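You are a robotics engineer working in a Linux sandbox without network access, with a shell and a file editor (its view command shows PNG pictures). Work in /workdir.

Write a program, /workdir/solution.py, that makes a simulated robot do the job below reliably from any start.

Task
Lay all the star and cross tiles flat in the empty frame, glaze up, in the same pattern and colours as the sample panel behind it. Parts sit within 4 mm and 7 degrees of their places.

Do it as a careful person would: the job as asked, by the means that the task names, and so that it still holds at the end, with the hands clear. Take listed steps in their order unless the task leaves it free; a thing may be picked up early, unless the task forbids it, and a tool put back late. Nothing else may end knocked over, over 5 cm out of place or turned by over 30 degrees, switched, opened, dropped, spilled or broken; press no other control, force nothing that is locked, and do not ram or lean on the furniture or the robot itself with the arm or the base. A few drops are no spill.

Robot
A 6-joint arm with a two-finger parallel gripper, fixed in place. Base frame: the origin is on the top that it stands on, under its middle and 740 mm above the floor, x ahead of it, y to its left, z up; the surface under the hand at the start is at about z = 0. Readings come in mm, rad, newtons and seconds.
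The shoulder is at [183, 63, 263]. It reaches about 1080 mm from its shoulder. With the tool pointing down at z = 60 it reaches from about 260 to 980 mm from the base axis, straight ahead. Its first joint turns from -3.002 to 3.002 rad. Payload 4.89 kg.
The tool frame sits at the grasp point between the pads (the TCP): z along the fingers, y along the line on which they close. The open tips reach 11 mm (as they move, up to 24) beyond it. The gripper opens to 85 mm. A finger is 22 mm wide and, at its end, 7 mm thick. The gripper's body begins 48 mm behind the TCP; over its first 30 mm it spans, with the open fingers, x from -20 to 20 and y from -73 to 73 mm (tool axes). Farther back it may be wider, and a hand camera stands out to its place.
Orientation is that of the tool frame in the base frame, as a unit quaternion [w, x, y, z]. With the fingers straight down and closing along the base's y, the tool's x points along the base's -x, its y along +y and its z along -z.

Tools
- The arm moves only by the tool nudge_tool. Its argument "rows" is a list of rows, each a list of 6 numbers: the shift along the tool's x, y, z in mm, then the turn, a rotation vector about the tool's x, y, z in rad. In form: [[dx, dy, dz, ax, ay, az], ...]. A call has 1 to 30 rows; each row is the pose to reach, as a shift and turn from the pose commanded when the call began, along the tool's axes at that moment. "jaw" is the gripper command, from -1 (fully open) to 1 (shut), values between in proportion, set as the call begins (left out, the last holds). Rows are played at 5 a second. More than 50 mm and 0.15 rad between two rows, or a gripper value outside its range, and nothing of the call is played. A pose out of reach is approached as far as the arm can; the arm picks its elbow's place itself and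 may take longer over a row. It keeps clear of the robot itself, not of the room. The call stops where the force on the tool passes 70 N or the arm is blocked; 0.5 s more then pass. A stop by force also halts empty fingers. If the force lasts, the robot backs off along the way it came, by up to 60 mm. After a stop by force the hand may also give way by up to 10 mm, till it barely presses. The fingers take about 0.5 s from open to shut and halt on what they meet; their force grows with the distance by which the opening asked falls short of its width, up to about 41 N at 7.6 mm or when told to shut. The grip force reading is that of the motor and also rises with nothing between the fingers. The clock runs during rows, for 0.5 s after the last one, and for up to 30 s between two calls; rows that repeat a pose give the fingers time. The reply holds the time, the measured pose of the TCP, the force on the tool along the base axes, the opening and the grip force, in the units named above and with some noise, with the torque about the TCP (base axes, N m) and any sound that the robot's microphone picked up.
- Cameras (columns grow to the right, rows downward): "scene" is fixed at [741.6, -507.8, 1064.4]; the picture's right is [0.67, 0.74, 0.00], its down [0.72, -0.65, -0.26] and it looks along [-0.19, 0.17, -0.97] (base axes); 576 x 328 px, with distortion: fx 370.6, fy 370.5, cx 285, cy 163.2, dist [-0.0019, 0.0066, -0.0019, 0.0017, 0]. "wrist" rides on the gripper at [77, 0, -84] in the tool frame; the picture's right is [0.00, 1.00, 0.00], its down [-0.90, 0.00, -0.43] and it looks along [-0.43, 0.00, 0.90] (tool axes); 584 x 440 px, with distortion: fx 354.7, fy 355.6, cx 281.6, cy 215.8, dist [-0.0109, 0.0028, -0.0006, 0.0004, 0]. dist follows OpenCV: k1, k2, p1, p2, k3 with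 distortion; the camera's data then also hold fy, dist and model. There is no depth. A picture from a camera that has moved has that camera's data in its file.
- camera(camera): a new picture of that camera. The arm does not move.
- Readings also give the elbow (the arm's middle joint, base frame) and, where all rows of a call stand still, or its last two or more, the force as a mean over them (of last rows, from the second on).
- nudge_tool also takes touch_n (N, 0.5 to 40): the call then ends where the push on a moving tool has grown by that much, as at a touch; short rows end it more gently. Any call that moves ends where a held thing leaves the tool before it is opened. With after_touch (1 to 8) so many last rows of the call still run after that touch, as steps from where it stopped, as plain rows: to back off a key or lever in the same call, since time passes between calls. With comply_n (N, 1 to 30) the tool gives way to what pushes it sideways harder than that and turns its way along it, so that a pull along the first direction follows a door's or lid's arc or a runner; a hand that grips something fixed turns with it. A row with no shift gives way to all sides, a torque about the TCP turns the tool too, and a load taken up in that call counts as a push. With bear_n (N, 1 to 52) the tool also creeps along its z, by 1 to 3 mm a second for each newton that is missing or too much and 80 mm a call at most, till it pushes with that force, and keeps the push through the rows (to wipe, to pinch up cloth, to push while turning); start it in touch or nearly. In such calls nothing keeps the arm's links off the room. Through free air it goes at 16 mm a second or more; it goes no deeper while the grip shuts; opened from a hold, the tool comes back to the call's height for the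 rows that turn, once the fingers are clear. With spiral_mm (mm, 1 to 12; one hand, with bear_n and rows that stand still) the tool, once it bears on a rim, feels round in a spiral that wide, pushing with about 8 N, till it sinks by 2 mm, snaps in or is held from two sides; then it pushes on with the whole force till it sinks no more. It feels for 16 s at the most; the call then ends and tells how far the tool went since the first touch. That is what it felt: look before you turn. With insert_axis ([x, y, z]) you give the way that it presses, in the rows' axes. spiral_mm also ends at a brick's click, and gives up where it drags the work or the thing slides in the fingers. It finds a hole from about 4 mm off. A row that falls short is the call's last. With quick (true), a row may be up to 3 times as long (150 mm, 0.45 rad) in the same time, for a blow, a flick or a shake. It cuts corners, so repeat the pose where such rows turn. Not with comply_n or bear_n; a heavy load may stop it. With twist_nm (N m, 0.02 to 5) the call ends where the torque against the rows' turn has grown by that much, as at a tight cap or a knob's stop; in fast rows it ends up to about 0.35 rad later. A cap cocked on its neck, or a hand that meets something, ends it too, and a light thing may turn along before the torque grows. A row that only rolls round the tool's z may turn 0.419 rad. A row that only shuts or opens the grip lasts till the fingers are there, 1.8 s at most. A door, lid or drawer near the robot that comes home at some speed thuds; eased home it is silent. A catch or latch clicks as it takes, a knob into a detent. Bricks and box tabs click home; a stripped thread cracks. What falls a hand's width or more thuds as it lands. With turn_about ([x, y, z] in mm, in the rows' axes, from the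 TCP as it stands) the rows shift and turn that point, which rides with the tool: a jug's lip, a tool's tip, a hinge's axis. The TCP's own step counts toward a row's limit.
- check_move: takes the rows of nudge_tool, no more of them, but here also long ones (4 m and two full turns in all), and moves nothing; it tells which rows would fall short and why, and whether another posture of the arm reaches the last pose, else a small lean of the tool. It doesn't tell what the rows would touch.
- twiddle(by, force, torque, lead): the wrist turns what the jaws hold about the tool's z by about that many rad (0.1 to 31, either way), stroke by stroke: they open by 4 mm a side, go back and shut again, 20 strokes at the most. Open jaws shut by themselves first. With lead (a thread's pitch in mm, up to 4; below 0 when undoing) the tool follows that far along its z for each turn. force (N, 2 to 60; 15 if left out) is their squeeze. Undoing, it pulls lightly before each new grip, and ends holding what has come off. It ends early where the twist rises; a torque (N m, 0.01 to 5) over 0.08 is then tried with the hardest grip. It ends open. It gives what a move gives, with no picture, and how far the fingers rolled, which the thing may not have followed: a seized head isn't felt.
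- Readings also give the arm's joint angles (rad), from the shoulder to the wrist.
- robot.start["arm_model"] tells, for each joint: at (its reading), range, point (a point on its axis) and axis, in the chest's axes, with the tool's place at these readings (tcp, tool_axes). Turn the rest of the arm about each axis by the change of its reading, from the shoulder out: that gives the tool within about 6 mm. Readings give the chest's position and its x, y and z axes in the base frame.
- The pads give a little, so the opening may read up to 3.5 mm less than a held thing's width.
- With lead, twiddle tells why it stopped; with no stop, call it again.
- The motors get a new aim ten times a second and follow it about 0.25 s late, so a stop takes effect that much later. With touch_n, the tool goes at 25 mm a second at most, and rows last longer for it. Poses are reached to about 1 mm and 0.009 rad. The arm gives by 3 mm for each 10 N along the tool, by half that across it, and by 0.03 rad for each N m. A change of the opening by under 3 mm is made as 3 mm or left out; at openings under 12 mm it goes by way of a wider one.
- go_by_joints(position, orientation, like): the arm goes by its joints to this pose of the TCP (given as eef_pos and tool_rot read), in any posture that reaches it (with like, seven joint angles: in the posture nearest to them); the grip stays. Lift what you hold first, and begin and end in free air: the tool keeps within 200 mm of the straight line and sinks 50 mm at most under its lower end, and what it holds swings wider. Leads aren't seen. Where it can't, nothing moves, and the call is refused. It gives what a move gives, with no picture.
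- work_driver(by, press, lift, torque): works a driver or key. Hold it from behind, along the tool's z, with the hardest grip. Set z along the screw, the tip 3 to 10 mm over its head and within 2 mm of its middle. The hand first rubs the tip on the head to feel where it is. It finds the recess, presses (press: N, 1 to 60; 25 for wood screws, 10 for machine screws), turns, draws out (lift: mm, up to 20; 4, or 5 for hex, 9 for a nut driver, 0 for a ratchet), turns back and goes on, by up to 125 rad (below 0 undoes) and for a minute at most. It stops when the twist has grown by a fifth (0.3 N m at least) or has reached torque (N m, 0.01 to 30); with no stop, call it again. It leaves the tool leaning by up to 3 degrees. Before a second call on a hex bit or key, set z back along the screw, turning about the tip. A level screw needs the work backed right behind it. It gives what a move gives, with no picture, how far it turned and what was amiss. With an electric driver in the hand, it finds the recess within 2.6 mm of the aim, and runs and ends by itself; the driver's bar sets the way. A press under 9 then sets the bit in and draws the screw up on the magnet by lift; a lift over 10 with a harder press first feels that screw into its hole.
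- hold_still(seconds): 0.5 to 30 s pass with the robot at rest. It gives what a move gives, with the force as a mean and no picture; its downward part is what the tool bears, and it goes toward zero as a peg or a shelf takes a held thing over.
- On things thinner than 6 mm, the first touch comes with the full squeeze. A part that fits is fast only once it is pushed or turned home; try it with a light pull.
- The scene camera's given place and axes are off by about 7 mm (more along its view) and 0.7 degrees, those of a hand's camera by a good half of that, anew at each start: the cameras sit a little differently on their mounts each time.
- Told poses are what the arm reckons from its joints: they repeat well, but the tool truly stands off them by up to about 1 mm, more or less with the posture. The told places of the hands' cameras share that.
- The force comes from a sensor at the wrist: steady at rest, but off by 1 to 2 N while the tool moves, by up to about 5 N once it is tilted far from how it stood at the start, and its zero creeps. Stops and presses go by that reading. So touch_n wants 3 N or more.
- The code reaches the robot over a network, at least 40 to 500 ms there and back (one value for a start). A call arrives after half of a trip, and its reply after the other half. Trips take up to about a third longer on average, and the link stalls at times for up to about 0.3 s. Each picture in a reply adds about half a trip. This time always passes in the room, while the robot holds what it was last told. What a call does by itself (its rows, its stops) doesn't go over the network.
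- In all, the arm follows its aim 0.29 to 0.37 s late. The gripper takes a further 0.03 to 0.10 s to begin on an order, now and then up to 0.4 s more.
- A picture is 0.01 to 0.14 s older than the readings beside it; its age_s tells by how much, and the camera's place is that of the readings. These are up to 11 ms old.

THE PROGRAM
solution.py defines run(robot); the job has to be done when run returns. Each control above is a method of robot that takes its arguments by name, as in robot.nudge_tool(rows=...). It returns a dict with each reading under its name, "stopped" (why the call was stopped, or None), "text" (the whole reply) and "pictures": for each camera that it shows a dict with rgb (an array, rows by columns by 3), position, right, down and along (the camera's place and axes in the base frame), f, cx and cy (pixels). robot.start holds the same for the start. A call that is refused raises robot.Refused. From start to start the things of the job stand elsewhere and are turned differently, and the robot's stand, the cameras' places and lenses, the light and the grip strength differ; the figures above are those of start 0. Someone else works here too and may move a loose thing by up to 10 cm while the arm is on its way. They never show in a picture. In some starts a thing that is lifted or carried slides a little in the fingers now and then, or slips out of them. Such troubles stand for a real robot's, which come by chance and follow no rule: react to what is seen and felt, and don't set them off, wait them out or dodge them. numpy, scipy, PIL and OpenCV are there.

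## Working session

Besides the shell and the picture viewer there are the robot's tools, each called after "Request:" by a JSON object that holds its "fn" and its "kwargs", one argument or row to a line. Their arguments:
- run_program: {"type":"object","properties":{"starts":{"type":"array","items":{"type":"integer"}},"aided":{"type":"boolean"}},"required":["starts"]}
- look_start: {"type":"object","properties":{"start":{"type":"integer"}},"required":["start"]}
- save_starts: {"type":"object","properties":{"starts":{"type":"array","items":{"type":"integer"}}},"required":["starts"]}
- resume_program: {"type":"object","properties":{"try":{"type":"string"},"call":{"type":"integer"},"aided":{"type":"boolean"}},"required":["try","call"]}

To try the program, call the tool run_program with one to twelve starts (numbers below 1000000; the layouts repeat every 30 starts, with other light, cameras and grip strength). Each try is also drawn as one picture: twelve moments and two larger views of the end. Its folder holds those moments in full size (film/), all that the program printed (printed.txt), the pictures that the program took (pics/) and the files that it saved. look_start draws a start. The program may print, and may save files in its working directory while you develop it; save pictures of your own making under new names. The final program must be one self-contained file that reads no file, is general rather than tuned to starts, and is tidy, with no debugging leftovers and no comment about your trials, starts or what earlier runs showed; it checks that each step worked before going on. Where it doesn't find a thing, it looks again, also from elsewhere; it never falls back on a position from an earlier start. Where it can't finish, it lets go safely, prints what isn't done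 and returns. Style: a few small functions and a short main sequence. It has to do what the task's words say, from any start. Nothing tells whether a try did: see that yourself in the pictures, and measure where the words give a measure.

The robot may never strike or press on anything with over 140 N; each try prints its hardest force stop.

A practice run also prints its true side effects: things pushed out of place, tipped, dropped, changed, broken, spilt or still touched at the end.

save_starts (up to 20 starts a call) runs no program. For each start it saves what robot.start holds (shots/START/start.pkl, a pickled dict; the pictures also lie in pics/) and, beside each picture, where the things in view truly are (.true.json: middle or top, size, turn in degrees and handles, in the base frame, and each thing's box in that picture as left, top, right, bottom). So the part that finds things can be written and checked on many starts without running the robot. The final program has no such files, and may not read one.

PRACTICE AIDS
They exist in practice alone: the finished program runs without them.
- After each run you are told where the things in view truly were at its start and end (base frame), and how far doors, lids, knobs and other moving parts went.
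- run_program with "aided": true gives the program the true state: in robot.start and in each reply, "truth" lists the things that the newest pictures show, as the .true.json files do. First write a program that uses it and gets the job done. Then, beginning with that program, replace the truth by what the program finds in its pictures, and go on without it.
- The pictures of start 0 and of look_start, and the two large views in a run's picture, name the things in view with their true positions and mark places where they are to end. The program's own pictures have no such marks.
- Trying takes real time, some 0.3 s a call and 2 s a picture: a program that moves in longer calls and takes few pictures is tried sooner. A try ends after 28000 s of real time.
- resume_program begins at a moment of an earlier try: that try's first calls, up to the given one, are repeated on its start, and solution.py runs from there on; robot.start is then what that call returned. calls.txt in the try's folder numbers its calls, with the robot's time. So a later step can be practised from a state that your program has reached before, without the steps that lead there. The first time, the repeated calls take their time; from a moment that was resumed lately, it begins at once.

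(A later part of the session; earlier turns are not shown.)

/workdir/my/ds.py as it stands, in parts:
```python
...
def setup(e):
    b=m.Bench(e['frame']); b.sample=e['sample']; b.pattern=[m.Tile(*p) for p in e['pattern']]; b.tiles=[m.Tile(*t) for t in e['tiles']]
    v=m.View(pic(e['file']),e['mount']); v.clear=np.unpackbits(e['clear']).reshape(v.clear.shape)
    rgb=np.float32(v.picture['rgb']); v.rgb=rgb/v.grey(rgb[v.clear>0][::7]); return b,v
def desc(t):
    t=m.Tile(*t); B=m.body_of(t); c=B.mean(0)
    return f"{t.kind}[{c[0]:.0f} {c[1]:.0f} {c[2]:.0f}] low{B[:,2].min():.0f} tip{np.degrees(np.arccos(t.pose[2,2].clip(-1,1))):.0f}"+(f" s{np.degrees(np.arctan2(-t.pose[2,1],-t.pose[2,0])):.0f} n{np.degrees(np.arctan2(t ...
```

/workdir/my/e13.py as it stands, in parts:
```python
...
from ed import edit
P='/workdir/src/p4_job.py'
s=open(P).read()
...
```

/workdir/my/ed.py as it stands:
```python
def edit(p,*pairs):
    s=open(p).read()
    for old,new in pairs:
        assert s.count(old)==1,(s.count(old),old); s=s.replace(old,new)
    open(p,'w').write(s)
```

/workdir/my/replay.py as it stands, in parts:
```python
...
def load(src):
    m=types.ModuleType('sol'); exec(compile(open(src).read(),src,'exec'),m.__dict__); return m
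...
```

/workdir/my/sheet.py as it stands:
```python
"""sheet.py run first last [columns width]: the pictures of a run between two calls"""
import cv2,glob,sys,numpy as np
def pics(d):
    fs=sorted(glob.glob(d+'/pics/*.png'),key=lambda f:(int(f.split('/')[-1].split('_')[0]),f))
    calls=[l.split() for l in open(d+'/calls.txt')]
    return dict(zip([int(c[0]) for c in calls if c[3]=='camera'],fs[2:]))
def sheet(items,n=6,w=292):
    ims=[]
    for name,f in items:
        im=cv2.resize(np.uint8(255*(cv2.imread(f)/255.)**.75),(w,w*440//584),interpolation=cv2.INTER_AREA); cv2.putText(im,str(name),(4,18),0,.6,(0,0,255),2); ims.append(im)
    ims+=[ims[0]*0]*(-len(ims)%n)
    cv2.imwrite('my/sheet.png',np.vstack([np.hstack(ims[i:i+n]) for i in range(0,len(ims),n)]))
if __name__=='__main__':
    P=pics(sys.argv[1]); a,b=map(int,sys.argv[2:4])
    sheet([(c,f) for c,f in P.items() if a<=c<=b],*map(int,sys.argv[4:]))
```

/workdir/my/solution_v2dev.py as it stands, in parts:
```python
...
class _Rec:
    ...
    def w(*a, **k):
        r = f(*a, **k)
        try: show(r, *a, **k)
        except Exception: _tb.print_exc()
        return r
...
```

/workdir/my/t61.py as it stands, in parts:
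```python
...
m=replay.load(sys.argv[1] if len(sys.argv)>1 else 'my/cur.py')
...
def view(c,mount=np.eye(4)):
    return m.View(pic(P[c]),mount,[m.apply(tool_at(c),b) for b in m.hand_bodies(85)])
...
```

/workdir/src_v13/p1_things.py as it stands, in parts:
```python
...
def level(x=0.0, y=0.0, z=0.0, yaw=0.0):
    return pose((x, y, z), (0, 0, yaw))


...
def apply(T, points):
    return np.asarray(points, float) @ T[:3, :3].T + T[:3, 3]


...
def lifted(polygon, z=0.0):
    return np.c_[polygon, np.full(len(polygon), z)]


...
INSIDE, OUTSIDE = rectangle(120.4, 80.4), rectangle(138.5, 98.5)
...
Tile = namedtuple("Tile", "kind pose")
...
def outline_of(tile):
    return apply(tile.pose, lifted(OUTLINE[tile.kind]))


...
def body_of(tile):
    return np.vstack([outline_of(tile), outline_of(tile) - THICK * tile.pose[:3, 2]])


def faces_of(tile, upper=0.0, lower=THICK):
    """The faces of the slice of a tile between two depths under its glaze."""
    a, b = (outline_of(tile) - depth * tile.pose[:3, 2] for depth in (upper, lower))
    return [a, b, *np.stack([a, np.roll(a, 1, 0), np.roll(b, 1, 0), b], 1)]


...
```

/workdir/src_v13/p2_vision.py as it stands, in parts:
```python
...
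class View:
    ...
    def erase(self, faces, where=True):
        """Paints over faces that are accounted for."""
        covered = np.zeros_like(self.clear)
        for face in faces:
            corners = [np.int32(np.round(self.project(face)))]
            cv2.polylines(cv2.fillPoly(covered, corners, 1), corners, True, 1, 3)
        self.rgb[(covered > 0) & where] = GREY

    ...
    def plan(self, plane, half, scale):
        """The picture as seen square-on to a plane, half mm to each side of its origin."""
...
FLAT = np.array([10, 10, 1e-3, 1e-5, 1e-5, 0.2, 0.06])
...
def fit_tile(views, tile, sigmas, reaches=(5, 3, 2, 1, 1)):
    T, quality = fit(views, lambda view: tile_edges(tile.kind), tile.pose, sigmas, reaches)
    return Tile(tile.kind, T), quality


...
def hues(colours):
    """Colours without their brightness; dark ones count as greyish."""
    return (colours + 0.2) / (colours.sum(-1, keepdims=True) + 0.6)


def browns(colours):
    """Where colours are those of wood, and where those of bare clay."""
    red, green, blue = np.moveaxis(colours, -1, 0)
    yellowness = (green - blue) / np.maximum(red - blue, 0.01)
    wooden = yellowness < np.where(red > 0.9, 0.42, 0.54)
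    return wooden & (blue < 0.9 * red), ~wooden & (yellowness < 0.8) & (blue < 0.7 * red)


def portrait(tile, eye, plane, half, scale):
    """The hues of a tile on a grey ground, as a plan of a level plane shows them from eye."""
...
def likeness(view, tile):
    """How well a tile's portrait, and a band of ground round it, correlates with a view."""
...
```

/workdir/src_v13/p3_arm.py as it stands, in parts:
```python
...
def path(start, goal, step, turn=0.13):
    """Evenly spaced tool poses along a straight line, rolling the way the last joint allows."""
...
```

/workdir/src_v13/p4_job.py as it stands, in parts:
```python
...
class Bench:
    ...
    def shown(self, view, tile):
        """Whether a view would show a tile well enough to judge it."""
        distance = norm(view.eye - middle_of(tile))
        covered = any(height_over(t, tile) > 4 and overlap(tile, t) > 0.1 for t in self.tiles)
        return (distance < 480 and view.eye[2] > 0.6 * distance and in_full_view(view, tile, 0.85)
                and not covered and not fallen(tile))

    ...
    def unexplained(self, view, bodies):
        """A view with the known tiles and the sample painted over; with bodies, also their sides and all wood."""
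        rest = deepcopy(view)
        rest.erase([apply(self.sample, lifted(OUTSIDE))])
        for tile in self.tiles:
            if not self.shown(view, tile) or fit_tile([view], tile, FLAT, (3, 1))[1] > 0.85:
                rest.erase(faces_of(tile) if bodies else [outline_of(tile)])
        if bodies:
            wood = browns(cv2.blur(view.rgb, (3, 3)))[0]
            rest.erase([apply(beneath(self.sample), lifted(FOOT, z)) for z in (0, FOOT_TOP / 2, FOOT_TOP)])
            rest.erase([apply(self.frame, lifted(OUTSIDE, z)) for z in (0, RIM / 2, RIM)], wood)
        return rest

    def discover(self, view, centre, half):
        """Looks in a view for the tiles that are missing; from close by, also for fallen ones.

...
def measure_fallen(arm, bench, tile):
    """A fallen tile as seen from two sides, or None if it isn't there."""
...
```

View /workdir/my/sheetB.png

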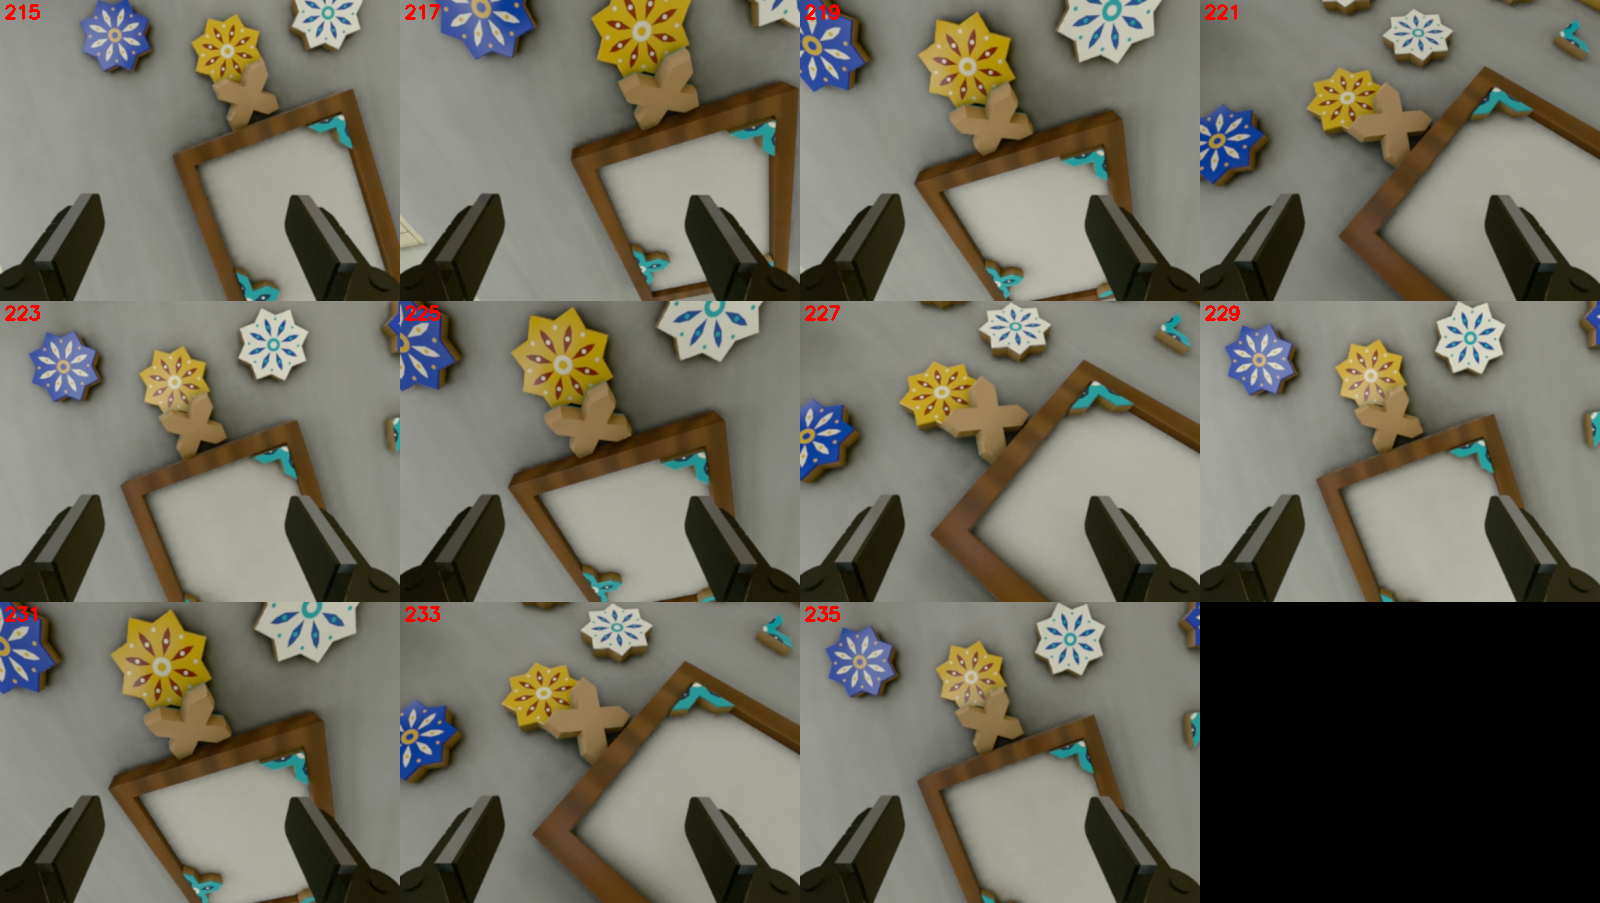

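View /workdir/my/sheetC.png

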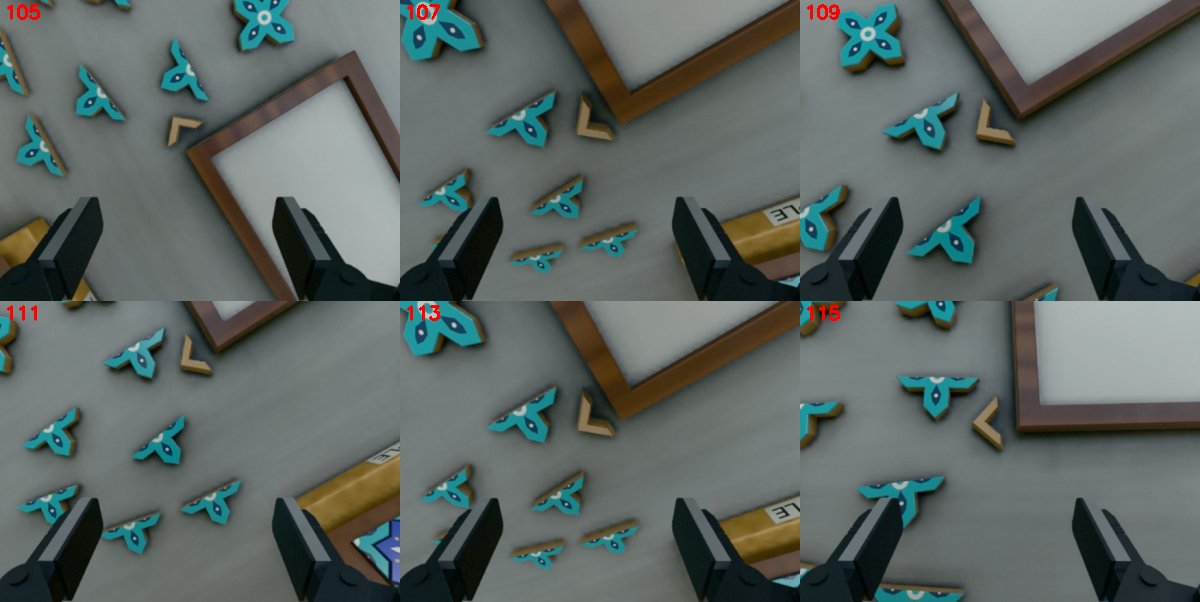

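```bash
cd /workdir && grep -vE "  held|STOP|  grasp cost" runs/049_start6/log.txt | sed -n '/^\[621 /,$p' | grep -E "inspect|LOOK_FOR|survey|FALLEN|HINTS" | cut -c1-170 | awk 'NR%2==1' | head -40; python3 - <<'EOF'
import sys; sys.path.insert(0,'my')
from sheet import pics,sheet
P=pics('runs/049_start6'); cs=sorted(P)
near=lambda c:min(cs,key=lambda k:abs(k-c))
sheet([(near(c),P[near(c)]) for c in (541,583,701,793,934,1078,1163,1389,1503,1757)],4,400)
EOF
```

```text
[625 1254s] inspect 7 0:0.5/0.5 1:1.6/0.2 2:0.8/0.5 3:1.4/0.9 4:0.6/0.2 5:0.9/0.3 6:1.2/0.3 7:8.1/3.8
[654 1298s] inspect 8 0:0.8/0.7 1:1.6/0.3 2:0.9/0.3 3:1.4/0.9 4:0.9/0.1 5:1.1/0.2 6:1.2/0.3 7:0.5/0.1
[746 1445s] inspect 10 0:0.3/0.7 1:1.3/0.2 2:1.0/0.4 3:1.7/1.0 4:0.5/0.1 5:0.8/0.3 6:1.0/0.2 7:0.4/0.0 9:0.4/0.0 11:0.1/0.0
[815 1550s] inspect 10 0:0.3/0.7 1:1.6/0.2 2:1.0/0.5 3:1.6/1.0 4:0.5/0.6 5:0.6/0.5 6:1.2/0.3 7:0.3/0.1 9:0.5/0.2 11:0.1/0.0 13:6.7/11.3!
[832 1578s] inspect 9 0:0.5/0.6 1:1.3/0.0 2:1.1/0.3 3:1.6/1.0 4:0.6/0.2 5:1.4/1.4 6:1.1/0.3 7:2.0/0.2 9:0.3/0.1 11:7.2/7.0 13:2.5/7.2
[885 1654s] LOOK_FOR [247.  516.1 101.6] {'yellow': 1} -> {} ['yellow@[246.8 517.6  30. ] y-1.2 s0.0']
[937 1738s] inspect 9 0:0.5/0.7 1:1.5/0.1 2:0.8/0.4 3:1.1/1.1 4:1.1/0.2 5:1.0/1.3 6:1.1/0.4 7:2.2/0.0 9:0.9/0.1 13:1.2/6.8
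[1009 1860s] inspect 12 0:0.2/0.2 1:1.1/0.0 2:1.0/0.4 3:1.6/0.8 4:0.9/0.2 5:1.0/0.7 6:0.9/0.2 7:2.0/0.1 9:0.6/0.0 11:0.7/0.0 13:0.5/5.6 14:0.6/0.1 17:0.6/0.0
[1123 2029s] inspect 14 0:0.1/0.5 1:1.1/0.0 2:1.0/0.4 3:1.2/0.9 4:0.7/0.1 5:0.6/0.7 6:1.0/0.2 7:2.1/0.2 9:0.4/0.0 11:0.9/0.1 12:0.3/0.2 13:0.7/5.5 14:0.6/0.2 15:2.1/0.0 1
[1170 2096s] FALLEN cross@@[114.7 413.2  10.6] low1.5 tip176 down-47 n58 -> None
[1213 2188s] LOOK_FOR [171.5 487.3  14. ] {'cross': 1} -> {'cross': 1} ['yellow@[246.3 516.7  30. ] y-0.0 s0.0']
[1240 2259s] LOOK_FOR [259.9 893.7  14. ] {'cross': 1} -> {'cross': 1} ['edge@[195.4 791.5  14. ] y-130.0 s0.0']
[1262 2329s] LOOK_FOR [ 84.7 649.4  14. ] {'cross': 1} -> {'cross': 1} []
[1278 2362s] LOOK_FOR [101.2 260.2  14. ] {'cross': 1} -> {'cross': 1} []
[1295 2394s] LOOK_FOR [594.7 592.4  14. ] {'cross': 1} -> {'cross': 1} []
[1315 2450s] LOOK_FOR [139.1 967.2  14. ] {'cross': 1} -> {'cross': 1} []
[1331 2482s] LOOK_FOR [-74.  236.1  14. ] {'cross': 1} -> {'cross': 1} []
[1339 2496s] survey 17 {'cross': 1}
[1361 2544s] LOOK_FOR [246.6 515.8 101.1] {'yellow': 1} -> {'cross': 1} ['yellow@[246.4 517.1  30. ] y0.1 s0.0']
[1393 2617s] inspect 14 0:0.2/0.7 1:1.1/0.1 2:0.9/0.6 3:1.3/1.0 4:0.8/0.0 5:0.8/0.6 6:0.8/0.2 7:2.0/0.1 9:0.5/0.0 11:0.8/0.1 12:0.6/0.1 13:0.4/5.5 14:0.5/0.2 15:2.1/0.0 1
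[1460 2733s] inspect 14 0:0.1/0.6 1:1.2/0.0 2:0.8/0.5 3:1.2/0.9 4:0.9/0.0 5:0.8/0.6 6:0.9/0.2 7:2.0/0.1 9:0.6/0.1 11:0.9/0.0 12:0.6/0.1 13:0.6/5.5 14:0.6/0.2 15:1.9/0.0 1
[1548 2871s] inspect 14 0:0.2/0.5 1:1.2/0.1 2:1.0/0.6 3:1.0/0.7 4:0.8/0.0 5:0.7/0.5 6:1.0/0.3 7:2.1/0.2 9:0.5/0.0 11:0.9/0.1 12:0.5/0.2 13:0.6/5.6 14:0.6/0.2 15:2.0/0.0 1
[1595 2936s] inspect 14 0:0.2/0.6 1:1.3/0.0 2:1.1/0.4 3:1.0/0.7 4:0.9/0.0 5:0.8/0.6 6:1.0/0.2 7:2.0/0.2 9:0.6/0.0 11:0.8/0.1 12:0.5/0.1 13:0.6/5.6 14:0.6/0.2 15:2.1/0.0 1
[1642 3044s] LOOK_FOR [260.8 595.7  14. ] {'cross': 1} -> {'cross': 1} ['yellow@[247.3 517.8  30. ] y-0.0 s0.0', 'yellow@[318.9 729.4  15.2] y-39.2 s0.1']
[1659 3085s] LOOK_FOR [476.3 716.3  14. ] {'cross': 1} -> {'cross': 1} []
[1687 3173s] LOOK_FOR [-91.4 419.1  14. ] {'cross': 1} -> {'cross': 1} ['edge@[-37.8 506.5  14. ] y-100.0 s0.0']
[1703 3201s] LOOK_FOR [394.  395.6  14. ] {'cross': 1} -> {'cross': 1} []
[1721 3234s] LOOK_FOR [463.3 921.1  14. ] {'cross': 1} -> {'cross': 1} []
[1740 3300s] LOOK_FOR [-208.7  528.4   14. ] {'cross': 1} -> {'cross': 1} []
[1756 3336s] LOOK_FOR [258.5 183.4  14. ] {'cross': 1} -> {'cross': 1} []
```

View /workdir/my/sheet.png

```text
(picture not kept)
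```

```bash
cd /workdir && sed -n '/^def hues/,$p' src/p2_vision.py; cat my/ds.py; cat my/t78.py
```

```text
def hues(colours):
    """Colours without their brightness; dark ones count as greyish."""
    return (colours + 0.2) / (colours.sum(-1, keepdims=True) + 0.6)


def browns(colours):
    """Where colours are those of wood, and where those of bare clay."""
    red, green, blue = np.moveaxis(colours, -1, 0)
    yellowness = (green - blue) / np.maximum(red - blue, 0.01)
    wooden = yellowness < np.where(red > 0.9, 0.42, 0.54)
    return wooden & (blue < 0.9 * red), ~wooden & (yellowness < 0.8) & (blue < 0.7 * red)


def portrait(tile, eye, plane, half, scale):
    """The hues of a tile on a grey ground, as a plan of a level plane shows them from eye."""
    faces = [(face, GLAZE[tile.kind]) for face in faces_of(tile, 0, 2)] + [(face, CLAY) for face in faces_of(tile, 2)]
    if apply(inv(tile.pose), eye)[2] > 0:
        faces.reverse()
    elif tile.pose[2, 2] < -0.5:
        faces.append((faces_of(tile)[1], LIT_CLAY))
    layers = [(rectangle(2 * half, 2 * half), GREY)]
    for face, colour in faces:
        shadow = eye + (face - eye) * (plane[2, 3] - eye[2]) / (face[:, 2:] - eye[2])
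        layers.append((shadow[:, :2] - plane[:2, 3], colour))
    return hues(drawing(layers, half, scale))


def likeness(view, tile):
    """How well a tile's portrait, and a band of ground round it, correlates with a view."""
    plane = level(*body_of(tile).mean(0))
    seen, drawn = hues(view.plan(plane, 48, 1.5)[0]), portrait(tile, view.eye, plane, 48, 1.5)
    near = cv2.distanceTransform(np.uint8(np.ptp(drawn, axis=2) < 0.02), cv2.DIST_L2, 3) < 10
    seen, drawn = (colours[near] - colours[near].mean(0) for colours in (seen, drawn))
    return (seen * drawn).sum() / max(norm(seen) * norm(drawn), 1e-6)


def best_of(options):
    """Of (tile, score) pairs, the one with the highest score."""
    return max(options, key=lambda option: option[1], default=(None, 0.0))


def spot_fallen(view, centre, half, kinds):
    """For each patch of bare clay round a point, the few fallen tiles that look most like it.

    A tile that is propped on something may stand at any angle, not just on one of its sides.
    """
    ground, square = level(*centre[:2], 20), np.ones((3, 3))
    clay = np.uint8(browns(view.plan(ground, half, 2)[0])[1])
    _, _, patches, middles = cv2.connectedComponentsWithStats(cv2.dilate(cv2.erode(clay, square), square, iterations=2))
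    rests = [resting(kind, 180) for kind in kinds]
    rests += [resting(kind, 90, side) for kind in kinds for side in np.arange(0, 360 / SYMMETRY[kind], 22.5)]
    for k in [k for k in np.argsort(-patches[:, cv2.CC_STAT_AREA]) if 60 < patches[k, cv2.CC_STAT_AREA] < 2000][:4]:
        plane = ground @ level(*2 * (middles[k] - len(clay) // 2))
        plan = hues(view.plan(plane, 74, 2)[0])

        def match(rest, yaw):
            tile = Tile(rest.kind, level(*plane[:2, 3], 5, yaw) @ rest.pose)
            scores = cv2.matchTemplate(plan, portrait(tile, view.eye, plane, 48, 2), cv2.TM_CCOEFF_NORMED)
            _, score, _, at = cv2.minMaxLoc(scores)
            return Tile(tile.kind, level(*2 * (np.array(at) - len(scores) // 2)) @ tile.pose), score

        options = [best_of(match(rest, yaw) for yaw in np.arange(0, 360, 15) * DEG) for rest in rests]
        yield [tile for tile, _ in sorted(options, key=lambda option: -option[1])[:4]]


def fit_fallen(views, tile, ground=None):
    """Moves a fallen tile, freely or resting on a ground, till it looks most like the views.

    Returns it and a score.
    """
    ways = np.eye(6)
    if ground is not None:
        tile, ways = settled(tile, ground), ways[[0, 1, 5]]
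    centre, x = level(*body_of(tile).mean(0)), np.zeros(len(ways))

    def moved(x):
        return Tile(tile.kind, centre @ pose(x @ ways[:, :3], x @ ways[:, 3:] / 25) @ inv(centre) @ tile.pose)

    def misfit(x):
        trial = moved(x)
        low = body_of(trial)[:, 2].min()
        unlikely = 0.002 * norm(x @ ways[:, 3:5]) + 0.005 * max(-low, low - LAID, 0)
        return unlikely - np.mean([likeness(view, trial) for view in views])

    for step in (8, 3):
        options = {"initial_simplex": x + step * np.eye(len(x) + 1, len(x)), "maxfev": 25 * len(x)}
        x = minimize(misfit, x, method="Nelder-Mead", options=options).x
    return moved(x), -misfit(x) - 0.05 * (ground is None)


def spot_panel(view, guess):
    """The sample panel's pose, found near a guess, or None."""
    plan, _ = view.plan(guess, 260, 3)
    stencils = {yaw: panel_stencil(3, yaw) for yaw in np.arange(-9, 10, 3) * DEG}
    edges = joined([posed_edges(place) for place in CROSS_PLACES])
    for _, offset in matches(plan, stencils, [CONTRAST["cross"]], 3, 0.3):
        panel, quality = fit([view], lambda _: edges, guess @ offset, 3 * FREE, (9, 7, 5, 3, 2, 1, 1))
        if quality > 0.6:
            return panel
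    return None


import sys,glob,pickle,time; sys.path.insert(0,'my')
import t61; from t61 import *
def entries():
    return [e for f in sorted(glob.glob('my/ds/*.pkl')) for e in pickle.load(open(f,'rb'))]
def setup(e):
    b=m.Bench(e['frame']); b.sample=e['sample']; b.pattern=[m.Tile(*p) for p in e['pattern']]; b.tiles=[m.Tile(*t) for t in e['tiles']]
    v=m.View(pic(e['file']),e['mount']); v.clear=np.unpackbits(e['clear']).reshape(v.clear.shape)
    rgb=np.float32(v.picture['rgb']); v.rgb=rgb/v.grey(rgb[v.clear>0][::7]); return b,v
def desc(t):
    t=m.Tile(*t); B=m.body_of(t); c=B.mean(0)
    return f"{t.kind}[{c[0]:.0f} {c[1]:.0f} {c[2]:.0f}] low{B[:,2].min():.0f} tip{np.degrees(np.arccos(t.pose[2,2].clip(-1,1))):.0f}"+(f" s{np.degrees(np.arctan2(-t.pose[2,1],-t.pose[2,0])):.0f} n{np.degrees(np.arctan2(t.pose[1,2],t.pose[0,2])):.0f}" if abs(t.pose[2,2])<.9 else '')
"""Collects close searches and two-view measurements from recorded stress runs."""
import sys,glob,re,pickle,os,numpy as np,time
sys.path.insert(0,'my'); import replay
from multiprocessing import Pool
def job(d):
    marks=[int(re.match(r'\[(\d+)',l)[1]) for l in open(d+'/log.txt') if 'LOOK_FOR' in l or 'FALLEN' in l]
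    if not marks: return d,0
    m=replay.load(d+'/solution.py'); m._log=lambda *a:None; out=[]; two=[]; fake=replay.Fake(d,marks[-1]+1)
    m.time=type('T',(),{'sleep':staticmethod(lambda s:None)})
    def entry(s,view): return dict(run=d,call=fake.i,file=view.picture['file'],mount=view.mount,clear=np.packbits(view.clear),frame=s.frame,sample=s.sample,pattern=[tuple(p) for p in s.pattern],tiles=[tuple(t) for t in s.tiles])
    old=m.Bench.discover
    def discover(s,view,centre,half,*a,**k):
        n=len(s.tiles); e=entry(s,view) if s.missing() and np.linalg.norm(view.eye-centre)<320 else None
        r=old(s,view,centre,half,*a,**k)
        if e: out.append(dict(e,centre=np.array(centre),half=half,found=[tuple(t) for t in s.tiles[n:]]))
        return r
    m.Bench.discover=discover
    mf=m.measure_fallen
    def measure(arm,bench,tile):
        vs=[]; look=arm.look
        def l(): v=look(); vs.append(entry(bench,v)); return v
        arm.look=l; r=mf(arm,bench,tile); del arm.look
        two.append(dict(views=vs,tile=tuple(tile),result=r and tuple(r))); return r
    m.measure_fallen=measure
    try: m.run(fake)
    except replay.End: pass
    except Exception as e: print(d,'ERR',repr(e))
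    pickle.dump(out,open('my/ds/'+d[5:]+'.pkl','wb')); pickle.dump(two,open('my/ds2/'+d[5:]+'.pkl','wb')); return d,len(out),len(two),fake.i,marks[-1]
if __name__=='__main__':
    with Pool(2) as p:
        for r in p.imap_unordered(job,sys.argv[1:]): print(r,flush=True)
```

```bash
cd /workdir && sed -e 's/fake=replay.Fake(d,marks\[-1\]+1)/fake=replay.Fake(d,min(marks[-1]+1,int(os.environ.get("UPTO",99999))))/' -i my/t78.py && UPTO=345 timeout 570 python3 my/t78.py runs/049_start6 runs/049_start14; cat my/t82.py
```

```text
('runs/049_start6', 13, 8, 345, 1756)
('runs/049_start14', 15, 8, 345, 510)
import sys; sys.path.insert(0,'my')
from ds import *
from multiprocessing import Pool
def job(w):
    S=[setup(e) for e in w['views']]
    class A:
        it=iter([v for b,v in S]+[None]*2)
        def aim(s,*a,**k): return next(s.it)
    bo=m.best_of; sc=[]
    def b2(o): r=bo(o); sc.append(r[1]); return r
    m.best_of=b2; t=m.measure_fallen(A(),S[0][0],m.Tile(*w['tile'])); m.best_of=bo
    e=w['views'][0]; return f"{e['run'][9:]} {e['call']} base{m.norm(S[0][1].eye-S[-1][1].eye):.0f} {w['result'] and desc(w['result'])} -> {t and desc(t)} {sc[-1]:.2f}"
if __name__=='__main__':
    W=[w for f in sorted(glob.glob('my/ds2/*.pkl')) for w in pickle.load(open(f,'rb'))]
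    with Pool(2) as p:
        for r in p.imap(job,W): print(r,flush=True)
```

```bash
cd /workdir && cat src/p1_things.py src/p2_vision.py src/p3_arm.py src/p4_job.py > my/new.py && cat > my/t84.py <<'EOF'
import sys; sys.path.insert(0,'my')
from ds import *
from multiprocessing import Pool
def job(w):
    S=[setup(e) for e in w['views']]
    class A:
        it=iter([v for b,v in S]+[None]*2)
        def aim(s,*a,**k): return next(s.it)
    bo=m.best_of; sc=[]
    def b2(o): r=bo(o); sc.append(r); return r
    m.best_of=b2; t=m.measure_fallen(A(),S[0][0],m.Tile(*w['tile'])); m.best_of=bo
    best=sc[-1][0]; ims=[]
    for b,v in S:
        u=b.unexplained(v,True); plane=m.level(*m.body_of(best).mean(0))
        a=v.plan(plane,70,.7)[0]; c=u.plan(plane,70,.7)[0]; d=m.portrait(best,v.eye,plane,70,.7)
        ims+=[np.uint8(np.clip(x*k,0,255))[::-1,:,::-1] for x,k in ((a,130),(c,130),(m.hues(c),400),(d,400))]
    e=w['views'][0]; return f"{e['run'][9:]} {e['call']} {desc(w['tile'])} -> {desc(best)} {sc[-1][1]:.2f} {[round(m.likeness(b.unexplained(v,True),best),2) for b,v in S]}",np.hstack(ims)
if __name__=='__main__':
    W=[w for f in sorted(glob.glob('my/ds2/049*.pkl')) for w in pickle.load(open(f,'rb')) if w['result'] is None]
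    with Pool(2) as p: R=p.map(job,W)
    for r in R: print(r[0])
    cv2.imwrite('my/sheet.png',np.vstack([r[1] for r in R]))
EOF
python3 my/t84.py my/new.py
```

```text
start14 112 edge[414 308 17] low5 tip174 -> edge[421 313 23] low16 tip180 0.67 [np.float32(0.62), np.float32(0.73)]
start14 118 edge[420 314 27] low19 tip178 -> edge[420 315 23] low16 tip180 0.68 [np.float32(0.67), np.float32(0.7)]
start14 124 edge[420 315 26] low18 tip179 -> edge[420 316 23] low16 tip180 0.68 [np.float32(0.67), np.float32(0.69)]
start14 336 edge[420 92 46] low11 tip84 s9 n71 -> edge[425 86 17] low-1 tip75 s134 n73 0.59 [np.float32(0.46), np.float32(0.85)]
start6 219 cross[113 409 19] low1 tip156 -> cross[115 414 7] low0 tip180 0.53 [np.float32(0.73), np.float32(0.32)]
start6 225 cross[114 413 10] low3 tip180 -> cross[115 413 7] low0 tip180 0.53 [np.float32(0.74), np.float32(0.32)]
start6 231 cross[114 413 12] low3 tip177 -> cross[115 412 7] low0 tip180 0.53 [np.float32(0.74), np.float32(0.33)]
```

View /workdir/my/sheet.png

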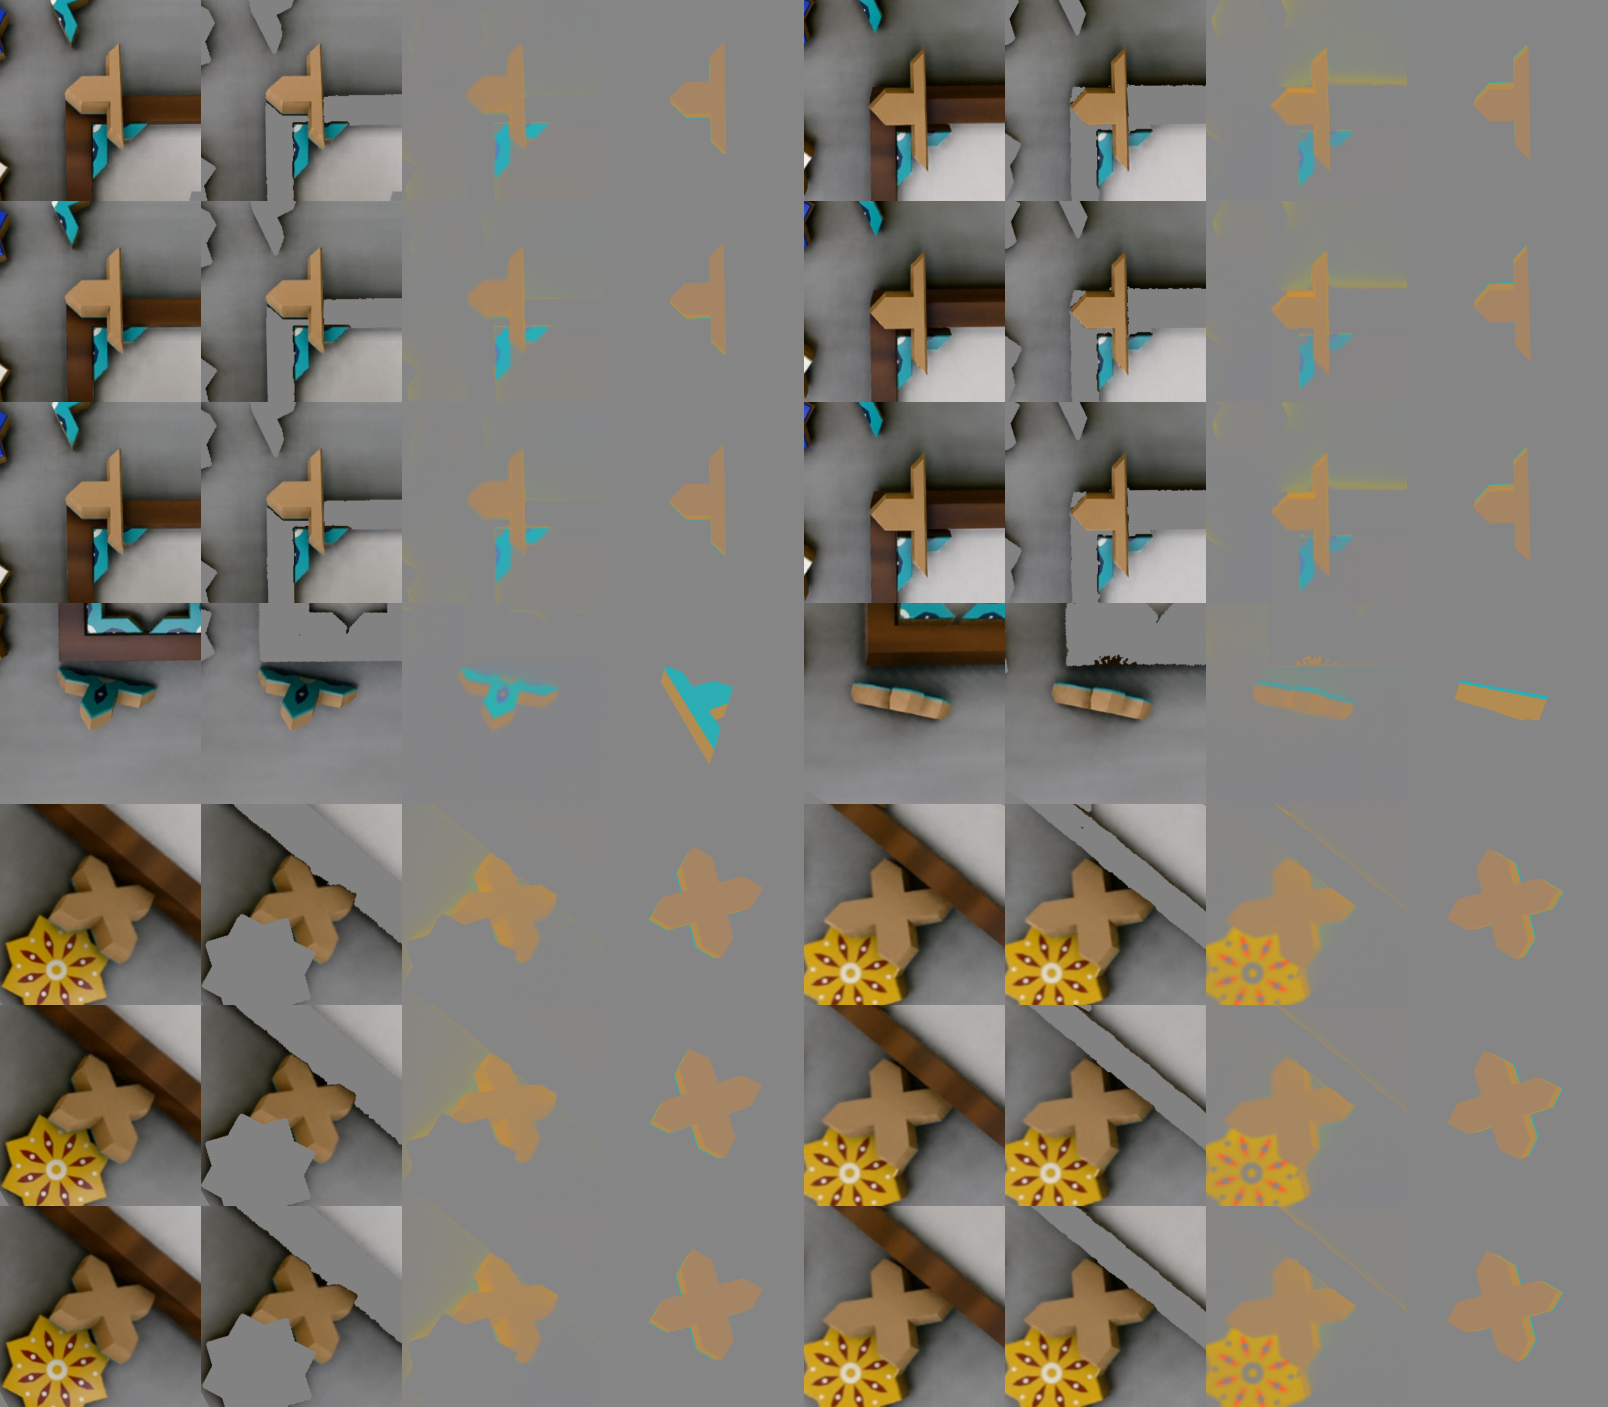

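```bash
cd /workdir && sed -n '/^class View/,/^def hues/p' src/p2_vision.py | sed -n '1,90p'
```

```text
class View:
    """A picture with its camera; mount is the camera's offset from its told pose."""

    def __init__(self, picture, mount=np.eye(4), hand=()):
        self.picture, self.told, self.mount = picture, told_pose(picture), mount
        rgb = np.float32(picture["rgb"])
        self.clear = np.zeros(rgb.shape[:2], np.uint8)
        self.clear[3:-3, 3:-3] = 1
        for part in hand:
            self.hide(part)
        self.rgb = rgb / self.grey(rgb[self.clear > 0][::7])

    @staticmethod
    def grey(colours):
        """The prevailing neutral colour, which is the table's."""
        colours = colours[colours.min(1) > 0.7 * colours.max(1)]
        if len(colours) < 50:
            return np.float32([110, 110, 110])
        return np.maximum(np.median(colours, 0), 10)

    @property
    def eye(self):
        return (self.told @ self.mount)[:3, 3]

    def project(self, points):
        p = self.picture
        local = apply(inv(self.told @ self.mount), points)
        x, y = (np.clip(local[..., k] / np.maximum(local[..., 2], 1.0), -3, 3) for k in (0, 1))
        k1, k2, p1, p2, k3 = p.get("dist", np.zeros(5))
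        r = np.minimum(x * x + y * y, 2.0)
        radial = 1 + r * (k1 + r * (k2 + r * k3))
        u = x * radial + 2 * p1 * x * y + p2 * (r + 2 * x * x)
        v = y * radial + p1 * (r + 2 * y * y) + 2 * p2 * x * y
        return np.stack([p["cx"] + p["f"] * u, p["cy"] + p.get("fy", p["f"]) * v], -1)

    def hide(self, corners):
        """Leave out what a convex body covers."""
        cv2.fillConvexPoly(self.clear, cv2.convexHull(np.int32(np.round(self.project(corners)))), 0)

    def erase(self, faces, where=True):
        """Paints over faces that are accounted for."""
        covered = np.zeros_like(self.clear)
        for face in faces:
            corners = [np.int32(np.round(self.project(face)))]
            cv2.polylines(cv2.fillPoly(covered, corners, 1), corners, True, 1, 3)
        self.rgb[(covered > 0) & where] = GREY

    def sample(self, pixels):
        """Colours at an array of pixel places, and whether they can be seen."""
        pixels = np.float32(pixels)
        return (cv2.remap(self.rgb, pixels, None, cv2.INTER_LINEAR),
                cv2.remap(self.clear, pixels, None, cv2.INTER_NEAREST) > 0)

    def shows(self, points):
        return self.sample(self.project(points)[None])[1][0]

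    def plan(self, plane, half, scale):
        """The picture as seen square-on to a plane, half mm to each side of its origin."""
        steps = np.arange(-2 * int(half / scale) - 1, 2 * int(half / scale) + 1) * scale / 2 + scale / 4
        x, y = np.meshgrid(steps, steps)
        colours, seen = self.sample(self.project(apply(plane, np.dstack([x, y, 0 * x]))))
        colours[~seen] = GREY
        return cv2.resize(colours, None, fx=0.5, fy=0.5, interpolation=cv2.INTER_AREA), seen[::2, ::2]


def matches(plan, stencils, mixes, scale, least):
    """Yields (score, pose in the plan) where a stencil correlates with a plan, best first.

    The stencils go by yaw; both sides are compared in the given mixes of red, green and blue.
    """
    size = (fft.next_fast_len(len(plan) + len(stencils[0][0]) // 2, True),) * 2

    def tints(colours):
        return np.maximum(colours @ np.float32(mixes).T, 0).transpose(2, 0, 1)

    def slide(spectrum, kernel):
        full = fft.irfft2(spectrum * fft.rfft2(kernel[..., ::-1, ::-1], size), size)
        window = slice(kernel.shape[-1] // 2, kernel.shape[-1] // 2 + len(plan))
        return full[..., window, window]

    image = tints(plan)
    sums = fft.rfft2(np.concatenate([image, (image ** 2).sum(0, keepdims=True)]), size)
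    scores = []
    for look, mask in stencils.values():
        look = tints(look)
        look = (look - look[:, mask > 0].mean(1)[:, None, None]) * mask
        energy, local = (look ** 2).sum(), slide(sums, mask)
        variance = local[-1] - (local[:-1] ** 2).sum(0) / mask.sum()
        scores.append(slide(sums[:-1], look).sum(0) / np.sqrt(energy * np.maximum(variance, 0.08 * energy)))
    best, yaws = np.max(scores, 0), np.array(list(stencils))[np.argmax(scores, 0)]
```

```bash
cd /workdir && cat > my/e14.py <<'EOF'
import sys; sys.path.insert(0,'/workdir/my')
from ed import edit
P='/workdir/src/p4_job.py'
edit(P,
('''        """A view with the known tiles and the sample painted over; with bodies, also their sides and all wood."""
        rest = deepcopy(view)
        rest.erase([apply(self.sample, lifted(OUTSIDE))])
        for tile in self.tiles:
            if not self.shown(view, tile) or fit_tile([view], tile, FLAT, (3, 1))[1] > 0.85:
                rest.erase(faces_of(tile) if bodies else [outline_of(tile)])
        if bodies:
            wood = browns(cv2.blur(view.rgb, (3, 3)))[0]
''','''        """A view with the known tiles and the sample painted over; with bodies, also their sides and all wood.

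        A tile that doesn't show as it should may have another one lying on it.
        """
        rest, smooth = deepcopy(view), cv2.blur(view.rgb, (3, 3))
        wood, clay = browns(smooth)
        rest.erase([apply(self.sample, lifted(OUTSIDE))])
        for tile in self.tiles:
            if not self.shown(view, tile) or fit_tile([view], tile, FLAT, (3, 1))[1] > 0.85:
                rest.erase(faces_of(tile) if bodies else [outline_of(tile)])
            elif bodies:
                rest.erase([outline_of(tile)], ~clay | (smooth[..., 2] < 0.25 * smooth[..., 0]))
        if bodies:
'''))
EOF
python3 my/e14.py; cat src/p1_things.py src/p2_vision.py src/p3_arm.py src/p4_job.py > my/new.py; python3 my/t84.py my/new.py
```

```text
start14 112 edge[414 308 17] low5 tip174 -> edge[420 314 29] low15 tip167 0.87 [np.float32(0.94), np.float32(0.92)]
start14 118 edge[420 314 27] low19 tip178 -> edge[420 314 30] low22 tip175 0.88 [np.float32(0.95), np.float32(0.91)]
start14 124 edge[420 315 26] low18 tip179 -> edge[420 314 31] low23 tip177 0.88 [np.float32(0.96), np.float32(0.91)]
start14 336 edge[420 92 46] low11 tip84 s9 n71 -> edge[425 86 17] low-1 tip75 s134 n73 0.59 [np.float32(0.46), np.float32(0.85)]
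start6 219 cross[113 409 19] low1 tip156 -> cross[113 409 16] low-1 tip158 0.78 [np.float32(0.82), np.float32(0.85)]
start6 225 cross[114 413 10] low3 tip180 -> cross[113 409 16] low0 tip161 0.77 [np.float32(0.8), np.float32(0.87)]
start6 231 cross[114 413 12] low3 tip177 -> cross[113 409 16] low0 tip162 0.77 [np.float32(0.81), np.float32(0.86)]
```

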